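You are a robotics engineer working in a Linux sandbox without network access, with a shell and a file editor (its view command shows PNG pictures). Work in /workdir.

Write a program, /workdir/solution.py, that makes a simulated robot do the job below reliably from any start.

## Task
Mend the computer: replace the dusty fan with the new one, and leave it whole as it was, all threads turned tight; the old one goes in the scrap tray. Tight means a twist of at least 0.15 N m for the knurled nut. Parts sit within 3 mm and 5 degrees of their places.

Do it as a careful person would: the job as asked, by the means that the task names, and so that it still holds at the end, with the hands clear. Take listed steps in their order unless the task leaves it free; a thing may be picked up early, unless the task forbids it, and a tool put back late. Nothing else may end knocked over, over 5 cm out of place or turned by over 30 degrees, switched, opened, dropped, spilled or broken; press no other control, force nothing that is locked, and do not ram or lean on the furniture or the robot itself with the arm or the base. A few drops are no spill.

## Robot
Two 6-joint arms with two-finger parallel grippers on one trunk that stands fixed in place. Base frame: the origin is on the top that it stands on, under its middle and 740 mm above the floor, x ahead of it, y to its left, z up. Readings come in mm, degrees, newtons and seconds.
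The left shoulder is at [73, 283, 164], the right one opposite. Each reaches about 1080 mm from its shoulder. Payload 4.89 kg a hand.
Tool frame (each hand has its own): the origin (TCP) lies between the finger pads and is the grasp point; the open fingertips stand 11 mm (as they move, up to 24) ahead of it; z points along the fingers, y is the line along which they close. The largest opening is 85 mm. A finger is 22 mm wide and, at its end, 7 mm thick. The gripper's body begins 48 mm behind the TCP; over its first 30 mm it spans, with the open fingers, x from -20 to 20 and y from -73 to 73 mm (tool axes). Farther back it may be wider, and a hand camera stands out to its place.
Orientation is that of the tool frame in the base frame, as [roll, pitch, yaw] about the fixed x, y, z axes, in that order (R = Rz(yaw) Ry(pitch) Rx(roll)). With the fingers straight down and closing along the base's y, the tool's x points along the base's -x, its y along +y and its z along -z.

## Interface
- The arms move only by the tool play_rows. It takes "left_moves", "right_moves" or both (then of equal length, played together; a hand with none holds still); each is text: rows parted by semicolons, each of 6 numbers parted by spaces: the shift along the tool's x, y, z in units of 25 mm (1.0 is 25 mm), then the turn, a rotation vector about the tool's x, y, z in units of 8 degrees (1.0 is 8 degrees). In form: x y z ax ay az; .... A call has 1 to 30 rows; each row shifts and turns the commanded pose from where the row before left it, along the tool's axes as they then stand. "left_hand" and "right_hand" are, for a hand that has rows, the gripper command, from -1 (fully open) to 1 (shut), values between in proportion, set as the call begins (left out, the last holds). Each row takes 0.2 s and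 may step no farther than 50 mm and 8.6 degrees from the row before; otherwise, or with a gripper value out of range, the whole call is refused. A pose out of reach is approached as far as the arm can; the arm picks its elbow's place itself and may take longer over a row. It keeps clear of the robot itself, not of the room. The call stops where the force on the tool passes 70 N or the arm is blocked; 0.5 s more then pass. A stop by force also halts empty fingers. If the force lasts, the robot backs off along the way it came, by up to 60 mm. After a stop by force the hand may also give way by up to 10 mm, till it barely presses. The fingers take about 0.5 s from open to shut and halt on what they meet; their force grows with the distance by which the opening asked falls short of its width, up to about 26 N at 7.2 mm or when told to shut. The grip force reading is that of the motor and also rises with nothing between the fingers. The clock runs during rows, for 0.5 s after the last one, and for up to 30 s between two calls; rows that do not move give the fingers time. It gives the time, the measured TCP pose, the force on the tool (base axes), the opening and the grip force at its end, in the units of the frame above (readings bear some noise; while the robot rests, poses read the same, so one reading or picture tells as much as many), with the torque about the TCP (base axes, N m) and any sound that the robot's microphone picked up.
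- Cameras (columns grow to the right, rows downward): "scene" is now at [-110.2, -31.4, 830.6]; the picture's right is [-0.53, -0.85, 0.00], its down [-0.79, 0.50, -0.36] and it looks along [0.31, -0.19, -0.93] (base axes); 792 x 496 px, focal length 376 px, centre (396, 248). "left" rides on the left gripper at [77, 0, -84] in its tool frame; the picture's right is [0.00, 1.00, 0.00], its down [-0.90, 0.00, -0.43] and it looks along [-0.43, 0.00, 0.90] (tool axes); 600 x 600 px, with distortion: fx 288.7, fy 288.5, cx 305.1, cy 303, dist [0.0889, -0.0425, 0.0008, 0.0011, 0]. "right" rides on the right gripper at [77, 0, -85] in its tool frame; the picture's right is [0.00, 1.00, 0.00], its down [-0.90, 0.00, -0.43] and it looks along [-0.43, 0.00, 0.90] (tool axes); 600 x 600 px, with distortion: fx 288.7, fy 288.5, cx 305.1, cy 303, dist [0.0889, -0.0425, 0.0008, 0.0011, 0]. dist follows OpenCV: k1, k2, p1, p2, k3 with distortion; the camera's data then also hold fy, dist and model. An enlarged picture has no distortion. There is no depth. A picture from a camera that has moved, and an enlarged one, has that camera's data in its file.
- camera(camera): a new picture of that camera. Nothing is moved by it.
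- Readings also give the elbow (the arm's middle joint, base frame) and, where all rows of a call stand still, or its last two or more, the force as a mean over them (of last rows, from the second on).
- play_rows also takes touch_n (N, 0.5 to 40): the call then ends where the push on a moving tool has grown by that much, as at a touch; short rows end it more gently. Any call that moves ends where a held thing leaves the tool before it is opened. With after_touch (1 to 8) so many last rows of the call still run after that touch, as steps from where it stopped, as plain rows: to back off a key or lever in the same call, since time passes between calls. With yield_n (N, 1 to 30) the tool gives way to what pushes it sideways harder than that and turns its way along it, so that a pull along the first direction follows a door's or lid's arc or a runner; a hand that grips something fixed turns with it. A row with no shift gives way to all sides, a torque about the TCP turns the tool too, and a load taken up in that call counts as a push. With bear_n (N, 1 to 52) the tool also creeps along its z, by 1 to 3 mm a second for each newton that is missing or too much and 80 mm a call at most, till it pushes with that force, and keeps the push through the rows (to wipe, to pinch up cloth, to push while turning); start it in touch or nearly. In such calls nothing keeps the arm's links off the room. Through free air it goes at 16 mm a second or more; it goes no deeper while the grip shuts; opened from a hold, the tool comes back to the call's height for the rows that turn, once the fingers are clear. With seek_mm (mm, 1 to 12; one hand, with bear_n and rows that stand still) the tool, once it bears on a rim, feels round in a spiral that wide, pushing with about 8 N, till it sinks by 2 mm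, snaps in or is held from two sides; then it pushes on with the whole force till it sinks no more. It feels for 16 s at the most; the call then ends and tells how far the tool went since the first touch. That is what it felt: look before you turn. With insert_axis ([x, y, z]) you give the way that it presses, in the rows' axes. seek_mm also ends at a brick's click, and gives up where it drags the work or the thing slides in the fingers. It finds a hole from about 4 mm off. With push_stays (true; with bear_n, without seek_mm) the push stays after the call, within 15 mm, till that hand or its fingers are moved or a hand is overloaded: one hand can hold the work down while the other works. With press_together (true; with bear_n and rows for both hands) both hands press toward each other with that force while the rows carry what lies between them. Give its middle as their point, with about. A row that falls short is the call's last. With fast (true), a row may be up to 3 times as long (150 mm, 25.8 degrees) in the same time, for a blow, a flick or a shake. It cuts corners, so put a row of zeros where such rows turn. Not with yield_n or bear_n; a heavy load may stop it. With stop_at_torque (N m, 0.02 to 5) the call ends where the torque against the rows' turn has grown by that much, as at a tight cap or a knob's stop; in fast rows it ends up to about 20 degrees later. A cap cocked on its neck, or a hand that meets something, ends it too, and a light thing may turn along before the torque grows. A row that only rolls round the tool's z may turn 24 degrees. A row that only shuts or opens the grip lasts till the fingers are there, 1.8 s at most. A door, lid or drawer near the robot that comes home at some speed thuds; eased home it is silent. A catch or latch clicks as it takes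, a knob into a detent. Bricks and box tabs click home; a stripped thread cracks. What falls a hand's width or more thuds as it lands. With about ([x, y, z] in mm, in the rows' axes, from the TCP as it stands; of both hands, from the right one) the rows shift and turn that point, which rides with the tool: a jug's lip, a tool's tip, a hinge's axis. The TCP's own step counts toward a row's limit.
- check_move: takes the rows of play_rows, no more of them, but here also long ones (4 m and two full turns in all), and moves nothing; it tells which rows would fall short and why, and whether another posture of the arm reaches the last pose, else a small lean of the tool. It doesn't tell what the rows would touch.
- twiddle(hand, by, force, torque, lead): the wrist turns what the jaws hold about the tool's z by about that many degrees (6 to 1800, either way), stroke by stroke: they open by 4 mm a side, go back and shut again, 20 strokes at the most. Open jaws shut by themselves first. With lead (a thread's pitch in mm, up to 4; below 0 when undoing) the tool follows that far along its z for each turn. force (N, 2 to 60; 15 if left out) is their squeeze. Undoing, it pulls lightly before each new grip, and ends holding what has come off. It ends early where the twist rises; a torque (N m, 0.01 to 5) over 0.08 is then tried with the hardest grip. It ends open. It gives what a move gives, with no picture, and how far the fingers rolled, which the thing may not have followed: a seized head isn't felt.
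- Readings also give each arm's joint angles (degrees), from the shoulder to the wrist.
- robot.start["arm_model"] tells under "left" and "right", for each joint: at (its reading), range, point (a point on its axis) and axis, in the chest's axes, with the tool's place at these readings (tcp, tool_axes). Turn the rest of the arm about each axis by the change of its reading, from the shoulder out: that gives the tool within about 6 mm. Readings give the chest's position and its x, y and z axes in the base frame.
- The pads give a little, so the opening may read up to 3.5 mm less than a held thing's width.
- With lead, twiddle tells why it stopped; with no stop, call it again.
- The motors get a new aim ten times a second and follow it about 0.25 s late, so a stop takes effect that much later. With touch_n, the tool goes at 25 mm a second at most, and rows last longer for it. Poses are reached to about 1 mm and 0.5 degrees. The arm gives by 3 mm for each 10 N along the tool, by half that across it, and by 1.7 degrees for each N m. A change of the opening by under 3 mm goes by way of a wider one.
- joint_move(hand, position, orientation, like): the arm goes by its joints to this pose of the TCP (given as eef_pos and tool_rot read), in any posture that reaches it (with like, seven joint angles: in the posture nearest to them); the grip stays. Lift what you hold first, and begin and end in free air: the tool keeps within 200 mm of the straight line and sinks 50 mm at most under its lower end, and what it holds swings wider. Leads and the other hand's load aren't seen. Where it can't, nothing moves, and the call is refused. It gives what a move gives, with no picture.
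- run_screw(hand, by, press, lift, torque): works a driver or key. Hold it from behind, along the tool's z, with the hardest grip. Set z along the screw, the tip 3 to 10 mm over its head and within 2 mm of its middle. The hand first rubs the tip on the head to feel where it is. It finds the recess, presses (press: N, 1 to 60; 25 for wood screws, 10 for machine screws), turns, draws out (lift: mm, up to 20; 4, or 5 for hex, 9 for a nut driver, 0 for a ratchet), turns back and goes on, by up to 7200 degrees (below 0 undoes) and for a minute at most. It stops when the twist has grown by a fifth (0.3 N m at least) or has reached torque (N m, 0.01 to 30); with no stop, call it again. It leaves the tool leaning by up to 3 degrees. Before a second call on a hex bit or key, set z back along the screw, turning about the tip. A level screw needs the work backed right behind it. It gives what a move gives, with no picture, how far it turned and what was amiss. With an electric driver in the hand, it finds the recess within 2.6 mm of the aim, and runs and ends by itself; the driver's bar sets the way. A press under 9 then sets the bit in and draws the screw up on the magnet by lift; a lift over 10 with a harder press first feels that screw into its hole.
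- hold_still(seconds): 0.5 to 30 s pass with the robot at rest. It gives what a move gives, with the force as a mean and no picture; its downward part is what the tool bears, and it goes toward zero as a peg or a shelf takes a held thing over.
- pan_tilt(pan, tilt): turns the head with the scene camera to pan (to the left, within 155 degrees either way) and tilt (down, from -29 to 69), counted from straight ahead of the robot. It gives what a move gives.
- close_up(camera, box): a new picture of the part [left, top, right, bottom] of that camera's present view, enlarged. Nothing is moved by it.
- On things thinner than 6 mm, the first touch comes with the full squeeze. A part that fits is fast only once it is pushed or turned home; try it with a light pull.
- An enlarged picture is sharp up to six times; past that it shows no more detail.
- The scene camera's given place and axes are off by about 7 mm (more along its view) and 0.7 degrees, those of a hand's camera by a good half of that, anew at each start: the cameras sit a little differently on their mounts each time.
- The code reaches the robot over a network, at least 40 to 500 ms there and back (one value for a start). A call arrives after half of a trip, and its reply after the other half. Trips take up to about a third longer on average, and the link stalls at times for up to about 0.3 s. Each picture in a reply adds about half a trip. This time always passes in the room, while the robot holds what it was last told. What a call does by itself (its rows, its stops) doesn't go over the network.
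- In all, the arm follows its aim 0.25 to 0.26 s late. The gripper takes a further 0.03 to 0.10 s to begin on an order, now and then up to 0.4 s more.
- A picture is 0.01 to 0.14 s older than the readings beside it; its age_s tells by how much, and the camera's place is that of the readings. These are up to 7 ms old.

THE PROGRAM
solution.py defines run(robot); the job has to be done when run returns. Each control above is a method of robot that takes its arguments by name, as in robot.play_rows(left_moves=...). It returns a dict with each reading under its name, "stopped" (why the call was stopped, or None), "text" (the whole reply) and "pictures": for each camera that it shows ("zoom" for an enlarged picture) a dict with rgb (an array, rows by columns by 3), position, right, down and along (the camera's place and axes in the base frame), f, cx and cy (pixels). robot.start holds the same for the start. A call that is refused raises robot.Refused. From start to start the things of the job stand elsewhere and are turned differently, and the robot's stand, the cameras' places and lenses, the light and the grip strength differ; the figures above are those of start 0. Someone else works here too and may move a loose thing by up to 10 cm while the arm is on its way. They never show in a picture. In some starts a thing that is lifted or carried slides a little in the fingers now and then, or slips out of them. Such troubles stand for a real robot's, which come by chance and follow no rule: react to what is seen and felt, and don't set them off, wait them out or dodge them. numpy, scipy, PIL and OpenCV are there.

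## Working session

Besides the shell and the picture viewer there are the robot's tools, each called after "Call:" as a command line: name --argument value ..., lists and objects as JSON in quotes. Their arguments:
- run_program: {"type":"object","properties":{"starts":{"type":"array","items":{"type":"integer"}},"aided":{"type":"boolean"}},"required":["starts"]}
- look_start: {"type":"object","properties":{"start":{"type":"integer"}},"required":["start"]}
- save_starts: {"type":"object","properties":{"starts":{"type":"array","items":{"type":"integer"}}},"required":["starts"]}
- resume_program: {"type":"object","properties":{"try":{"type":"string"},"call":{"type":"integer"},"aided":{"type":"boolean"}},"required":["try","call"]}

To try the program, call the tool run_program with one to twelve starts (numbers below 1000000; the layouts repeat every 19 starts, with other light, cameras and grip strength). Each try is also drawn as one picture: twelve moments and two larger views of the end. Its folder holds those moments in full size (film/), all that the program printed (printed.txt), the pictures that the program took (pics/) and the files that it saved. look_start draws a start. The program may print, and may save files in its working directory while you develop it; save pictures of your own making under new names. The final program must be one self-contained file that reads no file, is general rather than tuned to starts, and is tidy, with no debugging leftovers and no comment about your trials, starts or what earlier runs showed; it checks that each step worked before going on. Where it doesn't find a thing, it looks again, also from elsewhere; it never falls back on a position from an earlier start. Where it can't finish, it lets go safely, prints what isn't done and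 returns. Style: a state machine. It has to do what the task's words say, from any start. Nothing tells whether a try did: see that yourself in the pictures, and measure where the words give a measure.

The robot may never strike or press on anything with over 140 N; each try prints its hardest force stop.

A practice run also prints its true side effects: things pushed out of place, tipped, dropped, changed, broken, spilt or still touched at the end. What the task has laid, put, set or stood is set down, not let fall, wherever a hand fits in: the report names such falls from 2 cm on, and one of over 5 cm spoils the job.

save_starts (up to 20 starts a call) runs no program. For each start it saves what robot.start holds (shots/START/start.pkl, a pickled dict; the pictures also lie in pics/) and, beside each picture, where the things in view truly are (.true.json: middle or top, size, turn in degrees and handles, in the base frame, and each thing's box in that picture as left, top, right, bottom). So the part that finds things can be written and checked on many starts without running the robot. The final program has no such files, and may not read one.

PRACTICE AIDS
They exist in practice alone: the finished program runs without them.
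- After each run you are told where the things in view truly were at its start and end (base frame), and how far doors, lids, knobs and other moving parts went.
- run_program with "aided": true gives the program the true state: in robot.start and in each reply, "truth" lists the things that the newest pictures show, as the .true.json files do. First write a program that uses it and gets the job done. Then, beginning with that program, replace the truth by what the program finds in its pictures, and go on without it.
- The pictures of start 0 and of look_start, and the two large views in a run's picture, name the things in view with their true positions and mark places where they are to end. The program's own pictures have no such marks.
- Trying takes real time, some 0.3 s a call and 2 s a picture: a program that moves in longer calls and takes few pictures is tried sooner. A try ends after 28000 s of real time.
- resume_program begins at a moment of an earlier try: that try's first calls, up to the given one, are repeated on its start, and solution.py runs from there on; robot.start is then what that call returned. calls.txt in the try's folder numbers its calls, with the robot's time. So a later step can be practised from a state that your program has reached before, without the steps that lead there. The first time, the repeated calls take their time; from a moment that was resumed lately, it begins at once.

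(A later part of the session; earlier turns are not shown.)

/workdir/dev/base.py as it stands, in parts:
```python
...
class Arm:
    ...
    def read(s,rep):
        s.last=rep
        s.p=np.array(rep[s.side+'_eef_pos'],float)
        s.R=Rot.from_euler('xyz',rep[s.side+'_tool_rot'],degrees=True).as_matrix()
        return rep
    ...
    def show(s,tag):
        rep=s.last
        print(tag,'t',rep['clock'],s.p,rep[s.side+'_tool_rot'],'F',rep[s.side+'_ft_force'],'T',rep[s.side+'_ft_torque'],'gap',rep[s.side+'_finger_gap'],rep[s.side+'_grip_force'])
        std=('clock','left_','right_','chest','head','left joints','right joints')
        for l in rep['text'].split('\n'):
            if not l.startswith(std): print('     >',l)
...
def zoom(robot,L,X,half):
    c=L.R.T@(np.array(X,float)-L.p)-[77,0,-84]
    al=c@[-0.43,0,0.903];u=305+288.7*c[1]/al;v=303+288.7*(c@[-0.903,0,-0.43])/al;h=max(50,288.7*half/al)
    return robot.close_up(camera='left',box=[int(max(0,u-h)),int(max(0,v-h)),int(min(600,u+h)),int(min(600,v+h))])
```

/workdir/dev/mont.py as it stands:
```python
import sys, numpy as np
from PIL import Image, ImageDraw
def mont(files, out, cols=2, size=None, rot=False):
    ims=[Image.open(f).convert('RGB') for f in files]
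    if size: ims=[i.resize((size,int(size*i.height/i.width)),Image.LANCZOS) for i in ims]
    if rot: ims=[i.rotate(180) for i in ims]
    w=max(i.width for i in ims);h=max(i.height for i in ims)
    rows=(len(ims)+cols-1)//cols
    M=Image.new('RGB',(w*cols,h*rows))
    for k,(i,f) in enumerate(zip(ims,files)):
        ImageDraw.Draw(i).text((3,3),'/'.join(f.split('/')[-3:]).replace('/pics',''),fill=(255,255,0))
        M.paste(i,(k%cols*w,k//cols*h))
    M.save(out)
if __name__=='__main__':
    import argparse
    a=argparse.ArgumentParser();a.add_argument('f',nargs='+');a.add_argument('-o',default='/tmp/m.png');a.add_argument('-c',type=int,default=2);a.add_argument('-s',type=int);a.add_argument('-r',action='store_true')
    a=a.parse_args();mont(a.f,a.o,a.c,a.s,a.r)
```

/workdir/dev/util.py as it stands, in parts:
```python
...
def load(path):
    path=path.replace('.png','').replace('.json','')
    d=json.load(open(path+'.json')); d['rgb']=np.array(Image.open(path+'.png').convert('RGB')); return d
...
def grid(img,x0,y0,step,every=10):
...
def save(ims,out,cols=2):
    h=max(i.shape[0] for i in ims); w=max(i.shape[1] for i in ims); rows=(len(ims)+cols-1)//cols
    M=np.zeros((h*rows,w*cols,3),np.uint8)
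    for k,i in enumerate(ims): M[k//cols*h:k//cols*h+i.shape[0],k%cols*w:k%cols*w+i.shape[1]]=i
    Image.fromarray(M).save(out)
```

Call:
run_program --starts '[4,11]' --aided true

```text
start 4: the program ran to its end; ended at 76 s after 61 calls; force stops 0; side effects: none; picture: runs/016_start4/film.png
truly, at the start (base frame, mm): fan middle [267.0, -96.0, 18.0], turned -133.0 degrees; air duct middle [196.0, 132.0, 46.0], turned -90.0 degrees; knurled nut middle [196.0, 100.0, 60.0], turned -90.0 degrees; dusty fan middle [196.0, 160.0, 43.0], turned -90.0 degrees; scrap tray top [198.0, -232.0, 4.0], turned -76.0 degrees; computer leaflet middle [556.0, 515.0, 133.0], turned -90.0 degrees; vice jaw middle [790.0, 200.0, 130.0], slid to -0.0 (shut 0.0, open 80.0); balance pan middle [870.0, 622.0, 153.0], turned 0.0 degrees; red patch lead middle [320.0, 530.0, 2.0]; vice screw bar middle [790.0, 125.0, 106.0], turned to 0.0 degrees (shut 0.0, open 200.0); lab balance tare button middle [930.0, 501.0, 121.0], slid to -0.0 (shut 0.0, open 2.0); yellow patch lead middle [320.0, 594.0, 2.0]
truly, at the end (base frame, mm): fan middle [267.0, -96.0, 18.0], turned -133.0 degrees; air duct middle [196.0, 132.0, 46.0], turned -90.0 degrees; knurled nut middle [196.0, 100.0, 60.0], turned -90.0 degrees; dusty fan middle [196.0, 160.0, 43.0], turned -90.0 degrees; scrap tray top [198.0, -232.0, 4.0], turned -76.0 degrees; repair board middle [249.0, 70.0, 5.0], turned -90.0 degrees; class computer middle [214.0, 130.0, 37.0], turned -90.0 degrees; scrap tray middle [198.0, -232.0, 13.0], turned -76.0 degrees
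truly, parts that move: vice jaw slides from 0 (shut) to 80 (open) mm: -0 at the start, -0 to -0 on the way, -0 at the end; vice screw bar turns from 0 (shut) to 200 (open) degrees: 0 at the start, 0 to 0 on the way, 0 at the end; lab balance tare button slides from 0 (shut) to 2 (open) mm: -0 at the start, -0 to -0 on the way, -0 at the end
179.9, 0.0, 180.0] F [-0.2, 0.0, -0.1] T [-0.01, -0.02, 0.0] gap 85.2 0.1
go [226. 132. 230.] t 14.8 [226.1 131.7 230.4] [180.0, 0.0, 180.0] F [0.2, -0.1, 0.6] T [0.07, 0.0, -0.01] gap 85.2 0.0
go [236. 132. 130.] t 17.3 [234.8 131.7 126.8] [179.9, -0.1, 180.0] F [0.6, -0.4, 0.7] T [-0.01, 0.01, -0.01] gap 85.2 0.0
go [266. 172. 170.] t 19.7 [263.3 172.3 171.1] [-179.8, 0.0, 180.0] F [0.8, 0.7, 0.8] T [0.02, -0.02, -0.01] gap 85.2 0.0
go [216.  92. 110.] t 22.2 [212.7  93.2 109.1] [179.7, 0.1, 180.0] F [-0.3, -0.5, 0.9] T [-0.02, 0.02, 0.0] gap 85.2 0.0
go [214. 132. 130.] t 26.5 [212.7 132.4 131. ] [-179.8, -0.3, -90.0] F [0.0, 0.0, -0.6] T [0.04, 0.0, -0.01] gap 85.2 0.0
go [214. 162. 160.] t 28.9 [212.4 161.1 158.8] [180.0, -15.2, -90.2] F [-0.4, -0.2, -0.6] T [0.0, 0.03, 0.0] gap 85.2 0.1
go [214. 132. 130.] t 33.2 [213.7 130.9 129.5] [180.0, 15.1, 179.8] F [1.0, -0.5, 0.5] T [0.0, -0.02, 0.01] gap 85.2 0.1
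go [214. 132. 130.] t 37.5 [213.1 130.9 129.7] [-180.0, 0.2, 90.1] F [0.8, 0.7, -0.8] T [0.01, 0.01, 0.0] gap 85.2 0.1
go [214. 132. 130.] t 40.1 [213.4 131.4 130. ] [179.9, -18.2, 90.0] F [-1.3, -0.7, 0.1] T [0.06, -0.02, 0.01] gap 85.2 0.0
go [196. 132. 130.] t 43.9 [195.8 131.3 130.6] [180.0, 0.0, 20.1] F [-0.3, 0.1, 0.4] T [0.04, 0.0, 0.03] gap 85.2 0.0
go [246. 112. 150.] t 46.6 [245.  111.  150.7] [-179.8, -0.1, 45.0] F [0.8, 1.2, 0.1] T [-0.01, 0.0, 0.01] gap 85.2 0.0
go [214. 132. 130.] t 51.9 [212.8 131.8 130. ] [180.0, 0.1, -179.8] F [1.2, -0.2, 0.3] T [0.03, 0.05, 0.01] gap 85.2 0.1
go [267. -96. 130.] t 53.8 [264.7 -96.7 129.4] [179.5, 0.3, -132.9] F [-0.6, 0.0, 0.7] T [0.0, 0.0, 0.0] gap 85.2 0.0
go [267. -96.  70.] t 54.8 [265.  -96.7  68.3] [-179.9, 0.0, -133.0] F [0.1, 0.0, -0.5] T [-0.02, 0.02, 0.01] gap 85.2 0.2
go [267. -96. 100.] t 56.9 [266.7 -95.7  99.6] [-179.8, 0.0, -133.0] F [0.3, 0.7, -0.1] T [0.01, 0.01, 0.0] gap 85.2 0.1
go [287. -96.  80.] t 61.4 [286.1 -96.5  78.3] [-179.9, 0.2, 137.0] F [-0.3, 0.2, 0.7] T [0.03, 0.0, 0.02] gap 85.2 0.0
go [267. -96.  70.] t 65.7 [266.2 -96.7  70.2] [179.9, -0.2, 46.7] F [-0.1, 0.1, -0.1] T [0.02, -0.05, 0.04] gap 85.2 0.1
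go [ 230 -230  140] t 69.1 [ 228.2 -229.8  141.9] [179.9, -0.2, 89.8] F [0.1, 0.5, 0.0] T [-0.02, -0.04, 0.0] gap 85.2 0.0
go [ 230 -230  110] t 72.4 [ 228.2 -230.4  109.4] [179.9, -0.2, -179.8] F [0.2, -0.5, 0.0] T [0.02, 0.02, -0.02] gap 85.2 0.1
go [380   0 330] t 75.0 [379.8   1.4 326.2] [-179.8, -0.1, -180.0] F [-0.6, -0.1, 0.1] T [0.02, 0.0, -0.01] gap 85.2 0.0

start 11: the program ran to its end; ended at 72 s after 61 calls; force stops 0; side effects: none; picture: runs/016_start11/film.png
truly, at the start (base frame, mm): fan middle [278.0, -78.0, 18.0], turned -85.0 degrees; air duct middle [196.0, 132.0, 46.0], turned -90.0 degrees; knurled nut middle [196.0, 100.0, 60.0], turned -90.0 degrees; dusty fan middle [196.0, 160.0, 43.0], turned -90.0 degrees; scrap tray top [152.0, -229.0, 4.0], turned -83.0 degrees; vice screw bar middle [790.0, 125.0, 106.0], turned to 0.0 degrees (shut 0.0, open 200.0); vice jaw middle [790.0, 199.0, 130.0], slid to -0.0 (shut 0.0, open 80.0); computer leaflet middle [556.0, 515.0, 133.0], turned -90.0 degrees
truly, at the end (base frame, mm): fan middle [278.0, -78.0, 18.0], turned -85.0 degrees; air duct middle [196.0, 132.0, 46.0], turned -90.0 degrees; knurled nut middle [196.0, 100.0, 60.0], turned -90.0 degrees; dusty fan middle [196.0, 160.0, 43.0], turned -90.0 degrees; scrap tray top [152.0, -229.0, 4.0], turned -83.0 degrees; repair board middle [249.0, 70.0, 5.0], turned -90.0 degrees; class computer middle [214.0, 130.0, 37.0], turned -90.0 degrees
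truly, parts that move: vice screw bar turns from 0 (shut) to 200 (open) degrees: 0 at the start, 0 to 0 on the way, 0 at the end; vice jaw slides from 0 (shut) to 80 (open) mm: -0 at the start, -0 to -0 on the way, -0 at the end
0] F [0.4, 0.4, 0.0] T [0.03, 0.01, -0.03] gap 85.2 0.1
go [226. 132. 230.] t 14.5 [226.  133.  228.5] [-180.0, 0.0, -180.0] F [0.0, -1.0, 0.0] T [0.02, -0.02, 0.01] gap 85.2 0.0
go [236. 132. 130.] t 16.8 [236.7 132.9 130.9] [179.9, -0.1, -180.0] F [0.8, -0.2, -0.7] T [0.04, 0.0, 0.01] gap 85.2 0.1
go [266. 172. 170.] t 18.9 [265.1 174.  168.9] [-179.8, 0.0, 179.9] F [1.2, 0.3, 0.5] T [0.03, -0.02, 0.02] gap 85.2 0.0
go [216.  92. 110.] t 21.2 [216.2  93.1 108.8] [179.7, 0.0, 180.0] F [-0.1, -0.6, -0.1] T [0.0, 0.01, -0.03] gap 85.2 0.0
go [214. 132. 130.] t 25.3 [213.5 132.7 130.6] [179.7, -0.1, -89.8] F [0.2, -0.2, 0.2] T [-0.02, -0.01, -0.04] gap 85.2 0.0
go [214. 162. 160.] t 27.4 [213.2 162.5 161.1] [-179.8, -15.3, -90.1] F [-0.4, -0.2, -1.0] T [-0.03, -0.04, 0.0] gap 85.2 0.0
go [214. 132. 130.] t 31.5 [213.4 133.2 130.8] [-180.0, 15.0, 180.0] F [0.4, -0.5, 0.0] T [-0.01, -0.04, 0.0] gap 85.2 0.0
go [214. 132. 130.] t 35.6 [213.7 131.6 129.5] [179.8, 0.0, 89.7] F [-0.7, 0.0, 0.2] T [0.03, -0.04, -0.03] gap 85.2 0.0
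go [214. 132. 130.] t 37.9 [213.8 132.4 130.1] [180.0, -18.0, 90.0] F [0.2, 0.8, -0.3] T [0.02, -0.02, 0.01] gap 85.2 0.0
go [196. 132. 130.] t 41.4 [194.1 132.2 130.2] [179.7, -0.2, 20.0] F [-0.5, 0.3, -0.5] T [-0.01, 0.02, 0.02] gap 85.2 0.1
go [246. 112. 150.] t 43.9 [244.3 110.5 148.9] [-179.8, 0.2, 45.2] F [-0.7, 0.6, -0.3] T [0.01, 0.0, 0.0] gap 85.2 0.0
go [214. 132. 130.] t 49.0 [212.2 132.4 130.4] [179.9, 0.0, -180.0] F [0.2, -0.4, 0.4] T [0.01, 0.01, 0.02] gap 85.2 0.0
go [278. -78. 130.] t 50.7 [276.9 -77.6 128.5] [179.5, -0.1, -175.2] F [0.5, -0.5, 0.5] T [0.01, 0.01, 0.03] gap 85.2 0.1
go [278. -78.  70.] t 51.7 [277.6 -76.6  69.9] [179.8, -0.1, -175.2] F [1.0, -0.4, 0.0] T [0.03, -0.04, 0.01] gap 85.2 0.0
go [278. -78. 100.] t 53.6 [278.7 -77.2 100.2] [179.8, 0.0, -175.2] F [-1.5, 0.7, -1.6] T [-0.01, -0.01, 0.0] gap 85.2 0.1
go [298. -78.  80.] t 57.9 [298.1 -77.7  79.2] [-180.0, -0.3, 95.1] F [-0.5, -0.3, -0.7] T [0.02, 0.0, 0.02] gap 85.2 0.0
go [278. -78.  70.] t 62.0 [276.8 -77.9  70.1] [-179.8, -0.1, 4.9] F [0.2, -1.0, -0.3] T [0.01, 0.04, -0.01] gap 85.2 0.0
go [ 230 -230  140] t 66.0 [ 228.5 -229.5  139.2] [179.7, -0.3, 90.1] F [-0.3, -1.1, 0.7] T [0.01, 0.0, 0.0] gap 85.2 0.0
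go [ 230 -230  110] t 69.1 [ 229.6 -229.2  110.2] [179.8, 0.0, -179.8] F [0.4, -0.6, -0.6] T [0.01, 0.0, 0.02] gap 85.2 0.0
go [380   0 330] t 71.6 [377.7   0.5 327.5] [-179.9, 0.0, -180.0] F [-0.4, 0.5, 0.1] T [0.01, 0.01, -0.03] gap 85.2 0.0
```

```bash
cd /workdir && ls runs/016_start4/pics | grep png | tr '\n' ' '; python3 dev/mont.py $(ls runs/016_start4/pics/*.png | grep -v -e 000_ -e scene) -c 5 -s 360 -o /tmp/m1.png; python3 dev/mont.py $(ls runs/016_start11/pics/*.png | grep -v -e 000_ -e scene) -c 5 -s 360 -o /tmp/m2.png
```

```text
000_left.png 000_right.png 000_scene.png 005_scene.png 011_zoom.png 014_zoom.png 017_zoom.png 021_zoom.png 025_zoom.png 028_zoom.png 032_zoom.png 036_zoom.png 039_zoom.png 043_zoom.png 046_zoom.png 052_zoom.png 056_zoom.png 060_zoom.png 063_zoom.png 064_left.png 067_left.png 069_left.png 072_left.png 073_scene.png 
```

View /tmp/m1.png

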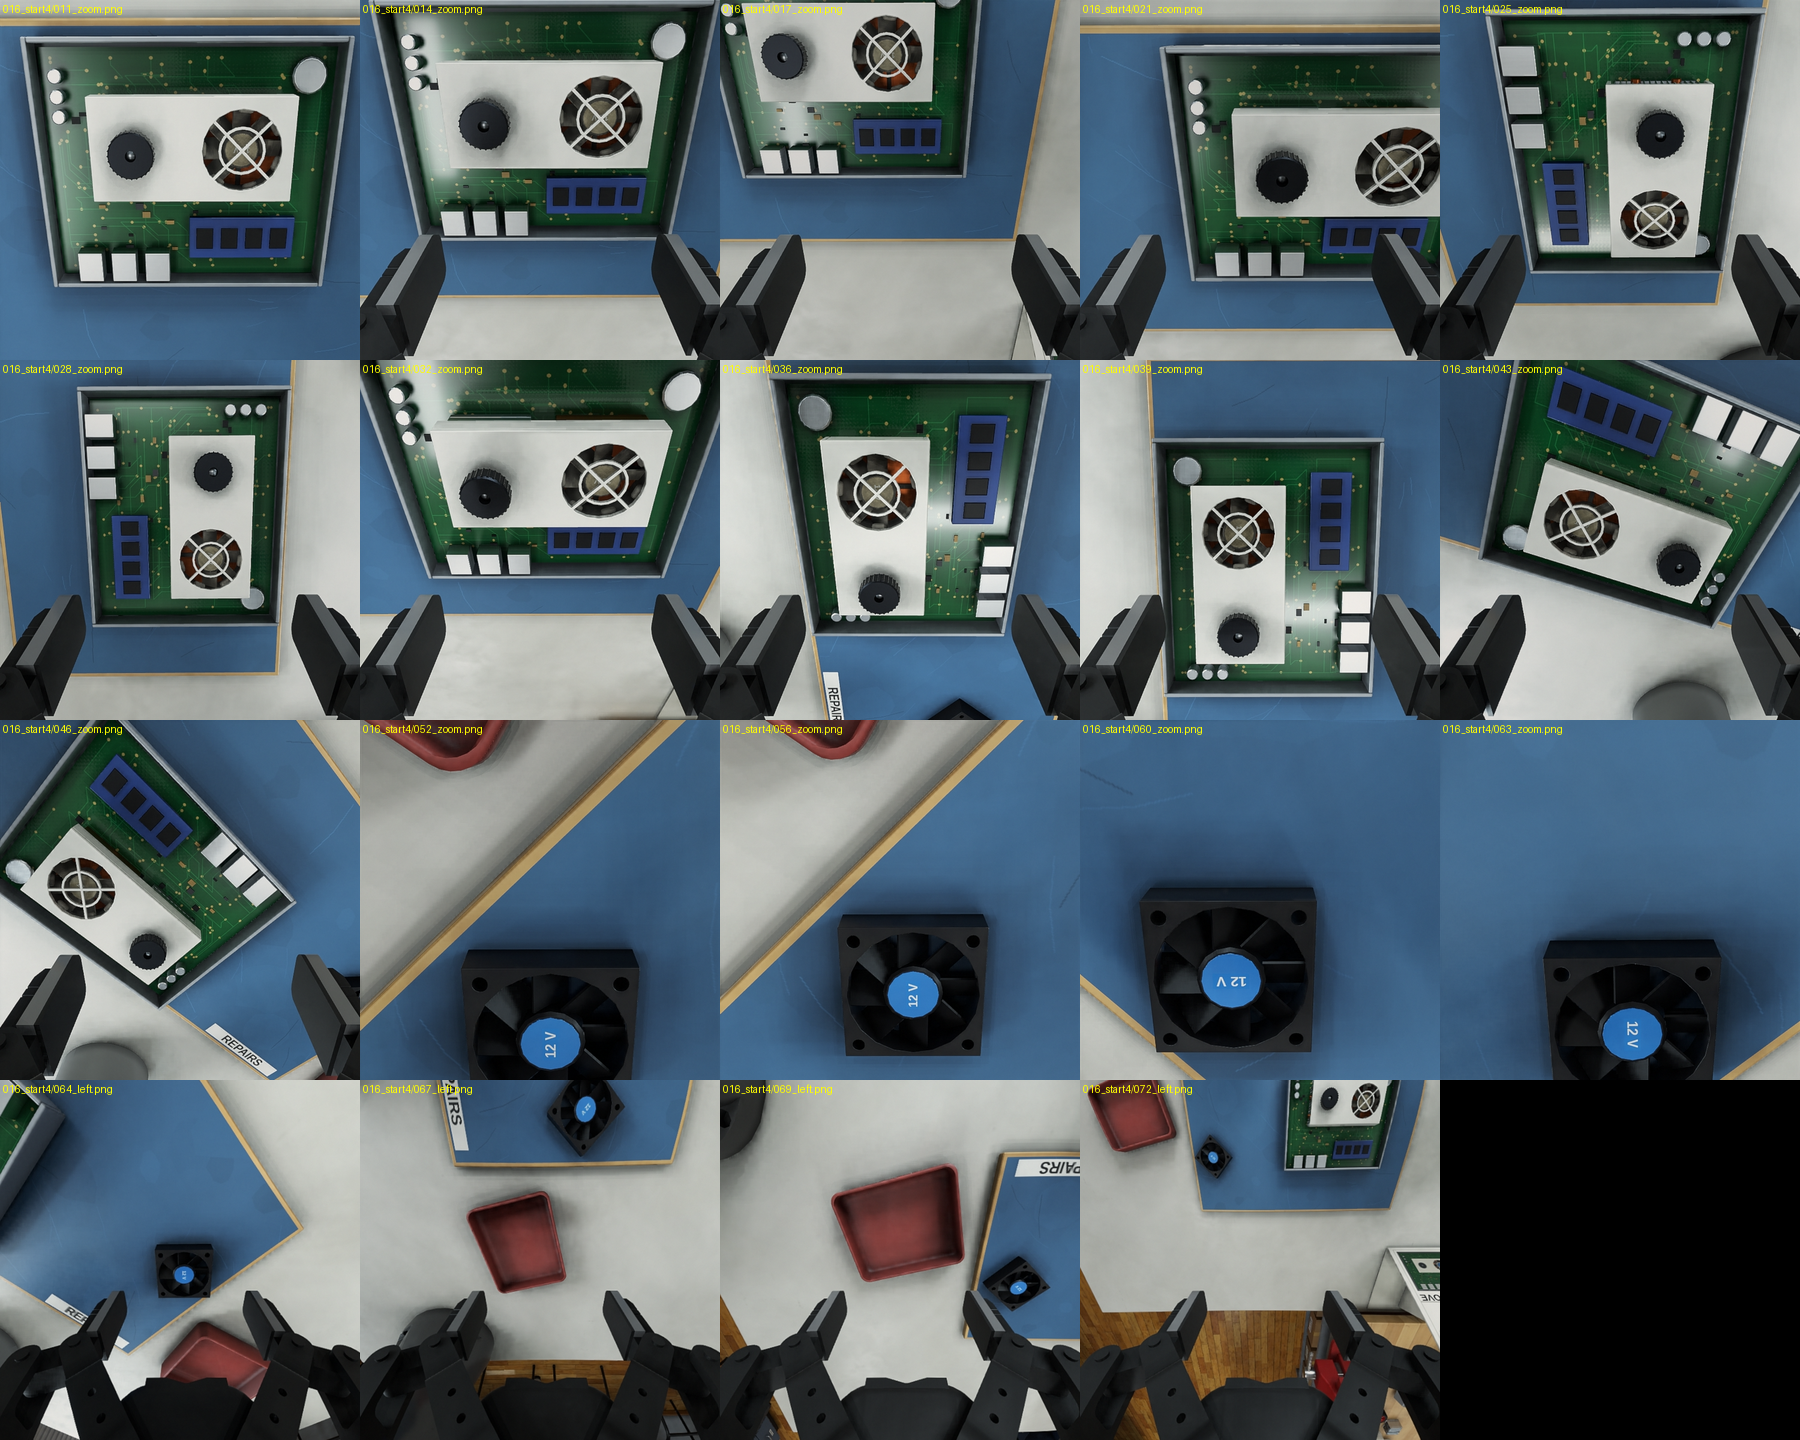

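```bash
cd /workdir && cat > dev/p1_geom.py <<'E'
import cv2
import numpy as np
from scipy.optimize import least_squares
from scipy.spatial.transform import Rotation


# ---------------------------------------------------------------- poses (4 x 4, mm and degrees)

def pose(position=(0, 0, 0), rotation=np.eye(3)):
    t = np.eye(4)
    t[:3, :3], t[:3, 3] = rotation, position
    return t


def level(x, y, z, yaw=0.0):
    return pose((x, y, z), Rotation.from_euler('z', yaw, degrees=True).as_matrix())


def nudge(step):
    """The pose for a shift and a rotation vector, six numbers."""
    return pose(step[:3], Rotation.from_rotvec(step[3:6], degrees=True).as_matrix())


def difference(a, b):
    """The six numbers that nudge pose a to pose b."""
    t = np.linalg.inv(a) @ b
    return np.r_[t[:3, 3], Rotation.from_matrix(t[:3, :3]).as_rotvec(degrees=True)]


def raised(t, by):
    return pose((0, 0, by)) @ t


def place(t, points):
    return np.asarray(points, float) @ t[:3, :3].T + t[:3, 3]


def yaw_of(t):
    return float(np.degrees(np.arctan2(t[1, 0], t[0, 0])))


def tilt_of(t):
    return float(np.degrees(np.arccos(np.clip(t[2, 2], -1, 1))))


def wrap(angle, period=360.0):
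    return (angle + period / 2) % period - period / 2


def corners(x, y, z):
    return np.array([(a, b, c) for a in x for b in y for c in z], float)


# ---------------------------------------------------------------- outlines of things

def rectangle(x, y, length, width, pitch=3.0, margin=1.0):
    """Points along a rectangle, each with its outward normal."""
    rows = []
    for side in (-1, 1):
        for s in np.linspace(-1, 1, max(2, round(length / pitch))) * (length / 2 - margin):
            rows.append((x + s, y + side * width / 2, 0, side))
        for s in np.linspace(-1, 1, max(2, round(width / pitch))) * (width / 2 - margin):
            rows.append((x + side * length / 2, y + s, side, 0))
    return np.array(rows)


def circle(x, y, radius, count, hole=False):
    turn = (np.arange(count) + 0.5) * 2 * np.pi / count
    normal = np.c_[np.cos(turn), np.sin(turn)]
    return np.c_[(x, y) + radius * normal, -normal if hole else normal]


def edge(line, z, shade, slopes=(-99, 99)):
    """An edge at height z. Shade: +1 or -1 as the thing is lighter or darker than what lies
    beyond the edge, 0 for either. Slopes: how far out along the normal the camera may stand,
    for each mm of its height, for the edge to show."""
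    one = np.ones((len(line), 1))
    return np.c_[line[:, :2], z * one, line[:, 2:], 0 * one, shade * one, one * slopes]


def silhouette(line, top, bottom, shade):
    """A wall shows its upper edge where it faces away, its lower one where it faces the camera."""
    return np.vstack([edge(line, top, shade, (-99, 0)), edge(line, bottom, shade, (0, 99))])
E
cat > dev/p3_view.py <<'E'


# ---------------------------------------------------------------- pictures

def camera_pose(picture):
    axes = np.column_stack([picture['right'], picture['down'], picture['along']])
    return pose(picture['position'], Rotation.from_matrix(axes).as_matrix())


class View:
    """A picture with the place of its camera."""

    def __init__(self, picture, correction=np.eye(4)):
        self.picture = picture
        self.image = cv2.GaussianBlur(picture['rgb'].astype(np.float32), (0, 0), 0.8)
        self.given = camera_pose(picture)
        self.camera = self.given @ correction
        self.clear = np.ones(self.image.shape[:2], np.uint8)

    def project(self, points, camera=None):
        camera = self.camera if camera is None else camera
        local = (np.asarray(points, float) - camera[:3, 3]) @ camera[:3, :3]
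        depth = np.maximum(local[..., 2], 1.0)
        x, y = np.clip(local[..., 0] / depth, -1.4, 1.4), np.clip(local[..., 1] / depth, -1.4, 1.4)
        pic = self.picture
        if pic.get('dist') is not None:
            k1, k2, p1, p2, k3 = pic['dist']
            r2 = np.minimum(x * x + y * y, 2.2)
            gain = 1 + r2 * (k1 + r2 * (k2 + r2 * k3))
            x, y = (x * gain + 2 * p1 * x * y + p2 * (r2 + 2 * x * x),
                    y * gain + 2 * p2 * x * y + p1 * (r2 + 2 * y * y))
        return np.stack([pic['cx'] - 0.5 + pic['f'] * x, pic['cy'] - 0.5 + pic.get('fy', pic['f']) * y], -1)

    def pixel_mm(self, point):
        """The width of a pixel at that point."""
        return float(np.linalg.norm(point - self.camera[:3, 3]) / self.picture['f'])

    def hide(self, points):
        """Leaves out the part of the picture that the body with these corners covers."""
        hull = cv2.convexHull(self.project(points).round().astype(np.int32))
        cv2.fillConvexPoly(self.clear, hull, 0)

    def sample(self, points):
        """Colours at a two-dimensional array of points, and which of them are in plain view."""
        at = self.project(points).astype(np.float32)
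        return (cv2.remap(self.image, at, None, cv2.INTER_LINEAR, borderMode=cv2.BORDER_REPLICATE),
                cv2.remap(self.clear, at, None, cv2.INTER_NEAREST) > 0)

    def colour(self, points):
        """The median colour of those points that are in view."""
        rgb, clear = self.sample(points[None])
        return np.median(rgb[clear], axis=0) + 1 if clear.any() else np.full(3, np.nan)

    def plan(self, frame, half, step):
        """The frame's xy plane as seen from straight above: columns along x, rows along y."""
        count = np.round(np.broadcast_to(half, 2) / step).astype(int)
        x, y = np.meshgrid(*(np.arange(-n, n + 1) * step for n in count))
        return self.sample(place(frame, np.stack([x, y, 0 * x], -1)))


def showing(outline, where, view):
    """Those points of an outline whose edges face the camera in the right way."""
    toward = place(np.linalg.inv(where), view.camera[:3, 3]) - outline[:, :3]
    slope = (toward * outline[:, 3:6]).sum(1) / np.maximum(toward[:, 2], 1)
    return outline[(slope > outline[:, 7]) & (slope <= outline[:, 8])]


class Matches:
    """The edges that a picture shows within reach (mm) of an outline's points."""

    def __init__(self, view, outline, where, reach):
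        points = showing(outline, where, view)
        pixel = view.pixel_mm(where[:3, 3])
        step = max(0.5 * pixel, reach / 20)
        count = max(4, int(np.ceil(reach / step)))
        across = np.arange(-count - 1, count + 2) * step
        normal = points[:, None, 3:6]
        line = points[:, None, :3] + across[:, None] * normal
        samples = [view.sample(place(where, line + shift * np.cross(normal, (0, 0, 1))))
                   for shift in (-0.4, 0, 0.4)]
        rgb = np.mean([colours for colours, _ in samples], axis=0)
        clear = samples[1][1][:, count - 3:count + 6].all(1)

        fall = (rgb[:, :-2] - rgb[:, 2:]) * pixel / step
        shade = points[:, 6:7]
        strength = np.where(shade == 0, np.sqrt((fall ** 2).mean(2)), shade * fall.mean(2))
        contrast = strength / (rgb[:, 1:-1].mean(2) + 25)
        peak = (strength[:, 1:-1] >= strength[:, :-2]) & (strength[:, 1:-1] > strength[:, 2:])
        merit = (peak & samples[1][1][:, 2:-2]) * np.sqrt(np.maximum(contrast[:, 1:-1], 0))
        best = (merit * np.exp(-(across[2:-2] / (count * step)) ** 2)).argmax(1)
        row = np.arange(len(points))
        found = clear & (merit[row, best] > np.sqrt(LEAST_CONTRAST))
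        a, b, c = (strength[row, best + k] for k in range(3))
        offset = across[best + 2] + step * 0.5 * (a - c) / np.minimum(a - 2 * b + c, -1e-6)

        self.view, self.in_view, self.pixel = view, int(clear.sum()), pixel
        self.points, offset = points[found], offset[found]
        on_edge = self.points[:, :3] + offset[:, None] * self.points[:, 3:6]
        self.seen = view.project(place(where, on_edge))
        along = view.project(place(where, on_edge + np.cross(self.points[:, 3:6], (0, 0, 1)))) - self.seen
        self.across = along[:, ::-1] * (1, -1) * pixel / np.linalg.norm(along, axis=1, keepdims=True)

    def misses(self, where, camera=None):
        """How far (mm) each point lies off its edge with the thing at that pose."""
        at = self.view.project(place(where, self.points[:, :3]), camera)
        return ((at - self.seen) * self.across).sum(1)


LEAST_CONTRAST = 0.035


def softened(misses, scale):
    """Residuals whose squares grow only slowly past the scale, so that stray edges count little."""
    return np.sign(misses) * np.sqrt(np.log1p((misses / scale) ** 2))


def fit(view, outline, guess, spread, reaches=(3.0, 1.5, 0.8)):
    """Moves an outline onto the picture's edges; spread is the guess's doubt on each of six axes.
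    Gives the pose, the share of the points in view that lie on an edge, and their number."""
    step, spread = np.zeros(6), np.asarray(spread, float)
    for reach in reaches:
        matches = Matches(view, outline, guess @ nudge(step), reach)
        if len(matches.points) < 8:
            return guess, 0.0, matches.in_view
        scale = max(reach / 4, 0.5 * matches.pixel)
        step = least_squares(lambda s: np.r_[softened(matches.misses(guess @ nudge(s)), scale), s / spread],
                             step, method='lm', max_nfev=80).x
    where = guess @ nudge(step)
    on_edge = np.abs(matches.misses(where)) < max(0.45, 0.7 * matches.pixel)
    return where, on_edge.sum() / max(matches.in_view, 1), matches.in_view
E
cat > dev/vis.py <<'E'
import os
_d=os.path.dirname(__file__)
for _f in ('p1_geom','p2_parts','p3_view'):
    if os.path.exists(f'{_d}/{_f}.py'): exec(compile(open(f'{_d}/{_f}.py').read(),f'{_d}/{_f}.py','exec'))
def draw(view,outline,where,reach=0.8,scale=1):
    im=cv2.resize(view.picture['rgb'],None,fx=scale,fy=scale,interpolation=cv2.INTER_CUBIC)
    cl=cv2.resize(view.clear,None,fx=scale,fy=scale,interpolation=cv2.INTER_NEAREST)==0
    im[cl]=(im[cl]*0.6+np.array([60,0,60])).astype(np.uint8)
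    m=Matches(view,outline,where,reach)
    for u in view.project(place(where,showing(outline,where,view)[:,:3])): cv2.circle(im,tuple(((u+.5)*scale-.5).round().astype(int).tolist()),1,(255,0,0),-1)
    if len(m.points):
        ok=np.abs(m.misses(where))<max(0.45,0.7*m.pixel)
        for u in view.project(place(where,m.points[ok,:3])): cv2.circle(im,tuple(((u+.5)*scale-.5).round().astype(int).tolist()),1,(0,255,0),-1)
    return im
def desc(T): return '%s yaw %.2f tilt %.2f'%(T[:3,3].round(2),yaw_of(T),tilt_of(T))
E
cat > dev/t1.py <<'E'
import sys,glob,time,pickle; sys.path.insert(0,'dev')
from util import *
from vis import *
def duct(d):
    L,W,gx,gr,th=d
    r=rectangle(0,0,113,57); r[:,0]*=L/113; r[:,1]*=W/57
    g=circle(gx,0,gr,36,True)
    return np.vstack([edge(r,0,1,(-99,0)),edge(r,0,0,(0.15,99)),silhouette(g,0,-th,1)])
for run in ('016_start4','016_start11'):
    fs=sorted(glob.glob(f'runs/{run}/pics/*zoom.png'))[:11]
    pics=[load(f) for f in fs]
    d=np.array([113,57,-28,22,2.]); fix=np.zeros(6); W=level(196,132,53,-90)
    views=[View(p) for p in pics]
    own=[]
    for v in views:
        t=time.time(); w,s,n=fit(v,duct(d),W,[9,9,9,3,3,3],(7,5,3,1.5,0.8)); own.append(w); print(desc(w),round(s,2),n,round(time.time()-t,2))
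    x=np.r_[np.zeros(12),d]
    for it in range(3):
        O=duct(x[12:]); O=np.c_[O,np.arange(len(O))]
        M=[Matches(v,O,w,0.8) for v,w in zip(views,own)]
        def res(x):
            O=duct(x[12:]); out=[]
            for m in M:
                m.points[:,:3]=O[m.points[:,9].astype(int),:3]
                out.append(softened(m.misses(W@nudge(x[6:12]),m.view.given@nudge(x[:6])),[3,.3,.15][it]))
            return np.concatenate(out)
        x=least_squares(res,x).x
        for v in views: v.camera=v.given@nudge(x[:6])
        own=[W@nudge(x[6:12])]*len(views)
        print(run,'fix',x[:6],desc(own[0]),'dims',x[12:],[round(float(np.median(np.abs(m.misses(own[0])))),2) for m in M])
    pickle.dump((x[:6],own[0]),open(f'/tmp/cal_{run}.pkl','wb'))
    for v in views:
        w,s,n=fit(v,duct(x[12:]),own[0],[9,9,9,3,3,3]); print('   ',difference(own[0],w),round(s,2))
save([draw(v,duct(x[12:]),own[0]) for v in views[:6]],'/tmp/m1.png',3)
E
python3 dev/t1.py
```

```text
[197.31 133.25  46.2 ] yaw -89.66 tilt 1.16 0.98 112 0.03
[197.81 133.21  46.07] yaw -89.45 tilt 1.03 0.89 112 0.04
[197.54 132.87  46.51] yaw -89.85 tilt 1.23 0.97 150 0.05
[197.96 133.26  45.71] yaw -89.79 tilt 0.16 0.97 123 0.04
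[193.1  134.88  45.91] yaw -89.72 tilt 0.08 0.9 131 0.03
[193.23 132.43  45.65] yaw -89.75 tilt 0.37 0.98 150 0.03
[195.89 133.13  48.36] yaw -89.76 tilt 8.28 0.63 150 0.08
[196.28 128.43  45.87] yaw -89.75 tilt 0.44 0.94 131 0.04
[196.03 131.31  45.57] yaw -89.75 tilt 0.61 0.91 150 0.04
[192.45 129.57  46.38] yaw -89.74 tilt 0.69 0.94 150 0.04
[193.55 128.61  46.47] yaw -89.73 tilt 0.67 0.93 150 0.04
016_start4 fix [-1.32 -0.33 -5.81 -0.06 -0.05  0.13] [194.54 131.84  51.64] yaw -89.90 tilt 1.52 dims [113.01  57.09 -27.69  21.9    1.47] [0.18, 0.12, 0.24, 0.16, 0.11, 0.2, 0.47, 0.23, 0.18, 0.14, 0.21]
016_start4 fix [-1.13  0.14 -7.6  -0.15 -0.11  0.18] [194.67 131.93  53.93] yaw -89.97 tilt 0.35 dims [112.75  56.75 -27.6   21.9    2.11] [0.08, 0.1, 0.07, 0.11, 0.07, 0.14, 0.11, 0.19, 0.11, 0.04, 0.1]
016_start4 fix [-1.2   0.12 -7.92 -0.19 -0.08  0.13] [194.74 131.92  54.42] yaw -89.92 tilt 0.05 dims [112.62  56.63 -27.58  21.9    2.4 ] [0.07, 0.08, 0.07, 0.06, 0.09, 0.1, 0.07, 0.17, 0.13, 0.07, 0.08]
    [-0.09 -0.01  0.16 -0.15  0.12 -0.02] 0.96
    [-0.16  0.15 -0.45  0.11  0.1   0.09] 0.86
    [ 0.1   0.01  0.46 -0.62  0.6  -0.07] 0.97
    [ 0.13  0.02 -0.05 -0.18 -0.07 -0.01] 0.98
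    [-0.17 -0.1  -0.11 -0.09 -0.36  0.12] 0.94
    [-0.02  0.1   0.18  0.11 -0.4   0.07] 0.93
    [-0.16  0.09 -0.16  0.   -0.27 -0.11] 0.95
    [-0.01  0.15 -0.01  0.24  0.1   0.02] 0.95
    [ 0.08 -0.14  0.21  0.25  0.33  0.  ] 0.94
    [-0.14  0.05 -0.    0.15 -0.15  0.08] 0.97
    [ 0.07  0.03  0.2   0.18 -0.11  0.1 ] 0.95
[198.31 130.23  54.57] yaw -89.96 tilt 0.99 0.98 112 0.03
[198.44 130.14  54.83] yaw -89.70 tilt 1.74 0.81 112 0.06
[197.82 130.03  55.5 ] yaw -90.19 tilt 1.11 0.92 110 0.05
[198.61 130.29  54.39] yaw -90.12 tilt 0.13 0.98 118 0.06
[199.13 133.01  55.02] yaw -90.10 tilt 0.36 0.9 131 0.03
[199.12 133.37  54.66] yaw -90.05 tilt 0.33 0.98 150 0.03
[194.34 130.17  56.02] yaw -90.00 tilt 7.95 0.64 150 0.06
[195.21 130.68  54.34] yaw -90.09 tilt 0.31 0.93 131 0.04
[195.23 130.59  54.39] yaw -90.04 tilt 0.24 0.91 150 0.04
[195.64 133.53  55.06] yaw -90.09 tilt 0.35 0.95 150 0.04
[199.63 132.71  57.07] yaw -90.05 tilt 9.79 0.68 150 0.06
016_start11 fix [ 1.32 -2.59  3.34 -0.03  0.18 -0.33] [197.1  131.88  50.11] yaw -89.75 tilt 0.64 dims [113.59  57.78 -27.83  21.89   0.53] [0.09, 0.1, 0.36, 0.4, 0.27, 0.27, 0.77, 0.24, 0.41, 0.24, 0.73]
016_start11 fix [ 1.98 -1.62  1.63  0.   -0.03 -0.07] [197.25 132.14  53.26] yaw -90.02 tilt 0.22 dims [112.75  56.79 -27.61  21.88   1.81] [0.05, 0.11, 0.1, 0.09, 0.05, 0.08, 0.13, 0.09, 0.07, 0.06, 0.24]
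016_start11 fix [ 1.97 -1.39  1.36  0.02 -0.02 -0.05] [197.31 132.18  53.96] yaw -90.04 tilt 0.21 dims [112.51  56.58 -27.54  21.88   2.33] [0.06, 0.1, 0.08, 0.05, 0.08, 0.08, 0.05, 0.08, 0.07, 0.04, 0.13]
    [-0.06  0.02  0.01 -0.02 -0.01 -0.01] 0.96
    [-0.19  0.2  -0.53  0.06  0.28  0.09] 0.78
    [ 0.07 -0.13  0.61 -0.39  0.69 -0.12] 0.97
    [ 0.05  0.05 -0.13  0.   -0.1  -0.01] 0.99
    [ 0.12  0.02  0.23  0.19 -0.31  0.04] 0.94
    [-0.04  0.05  0.33  0.01 -0.54  0.06] 0.94
    [-0.12  0.09 -0.2   0.07 -0.1  -0.04] 0.97
    [ 0.03 -0.05 -0.25  0.09  0.13 -0.  ] 0.93
    [ 0.11 -0.04  0.02  0.09  0.31 -0.01] 0.94
    [-0.01  0.   -0.07  0.11 -0.14  0.06] 0.95
    [ 0.02  0.03  0.26  0.08 -0.09  0.06] 0.95
```

```bash
cd /workdir && cat > dev/t2.py <<'E'
import sys,glob,time,pickle; sys.path.insert(0,'dev')
from util import *
from vis import *
run='016_start11'
fix,W=pickle.load(open(f'/tmp/cal_{run}.pkl','rb'))
fs=sorted(glob.glob(f'runs/{run}/pics/*zoom.png'))[:11]
V=[View(load(f),nudge(fix)) for f in fs]
W=level(*W[:3,3],yaw_of(W))
ims=[]
for z in (-18,-33):
  for k in (5,8):
    ims.append(grid(V[k].plan(W@pose((0,18,z)),(100,82),0.22)[0],-round(100/.22)*.22,18-round(82/.22)*.22,0.22))
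save(ims,'/tmp/m1.png',2)
E
python3 dev/t2.py
```

```text
(no output)
```

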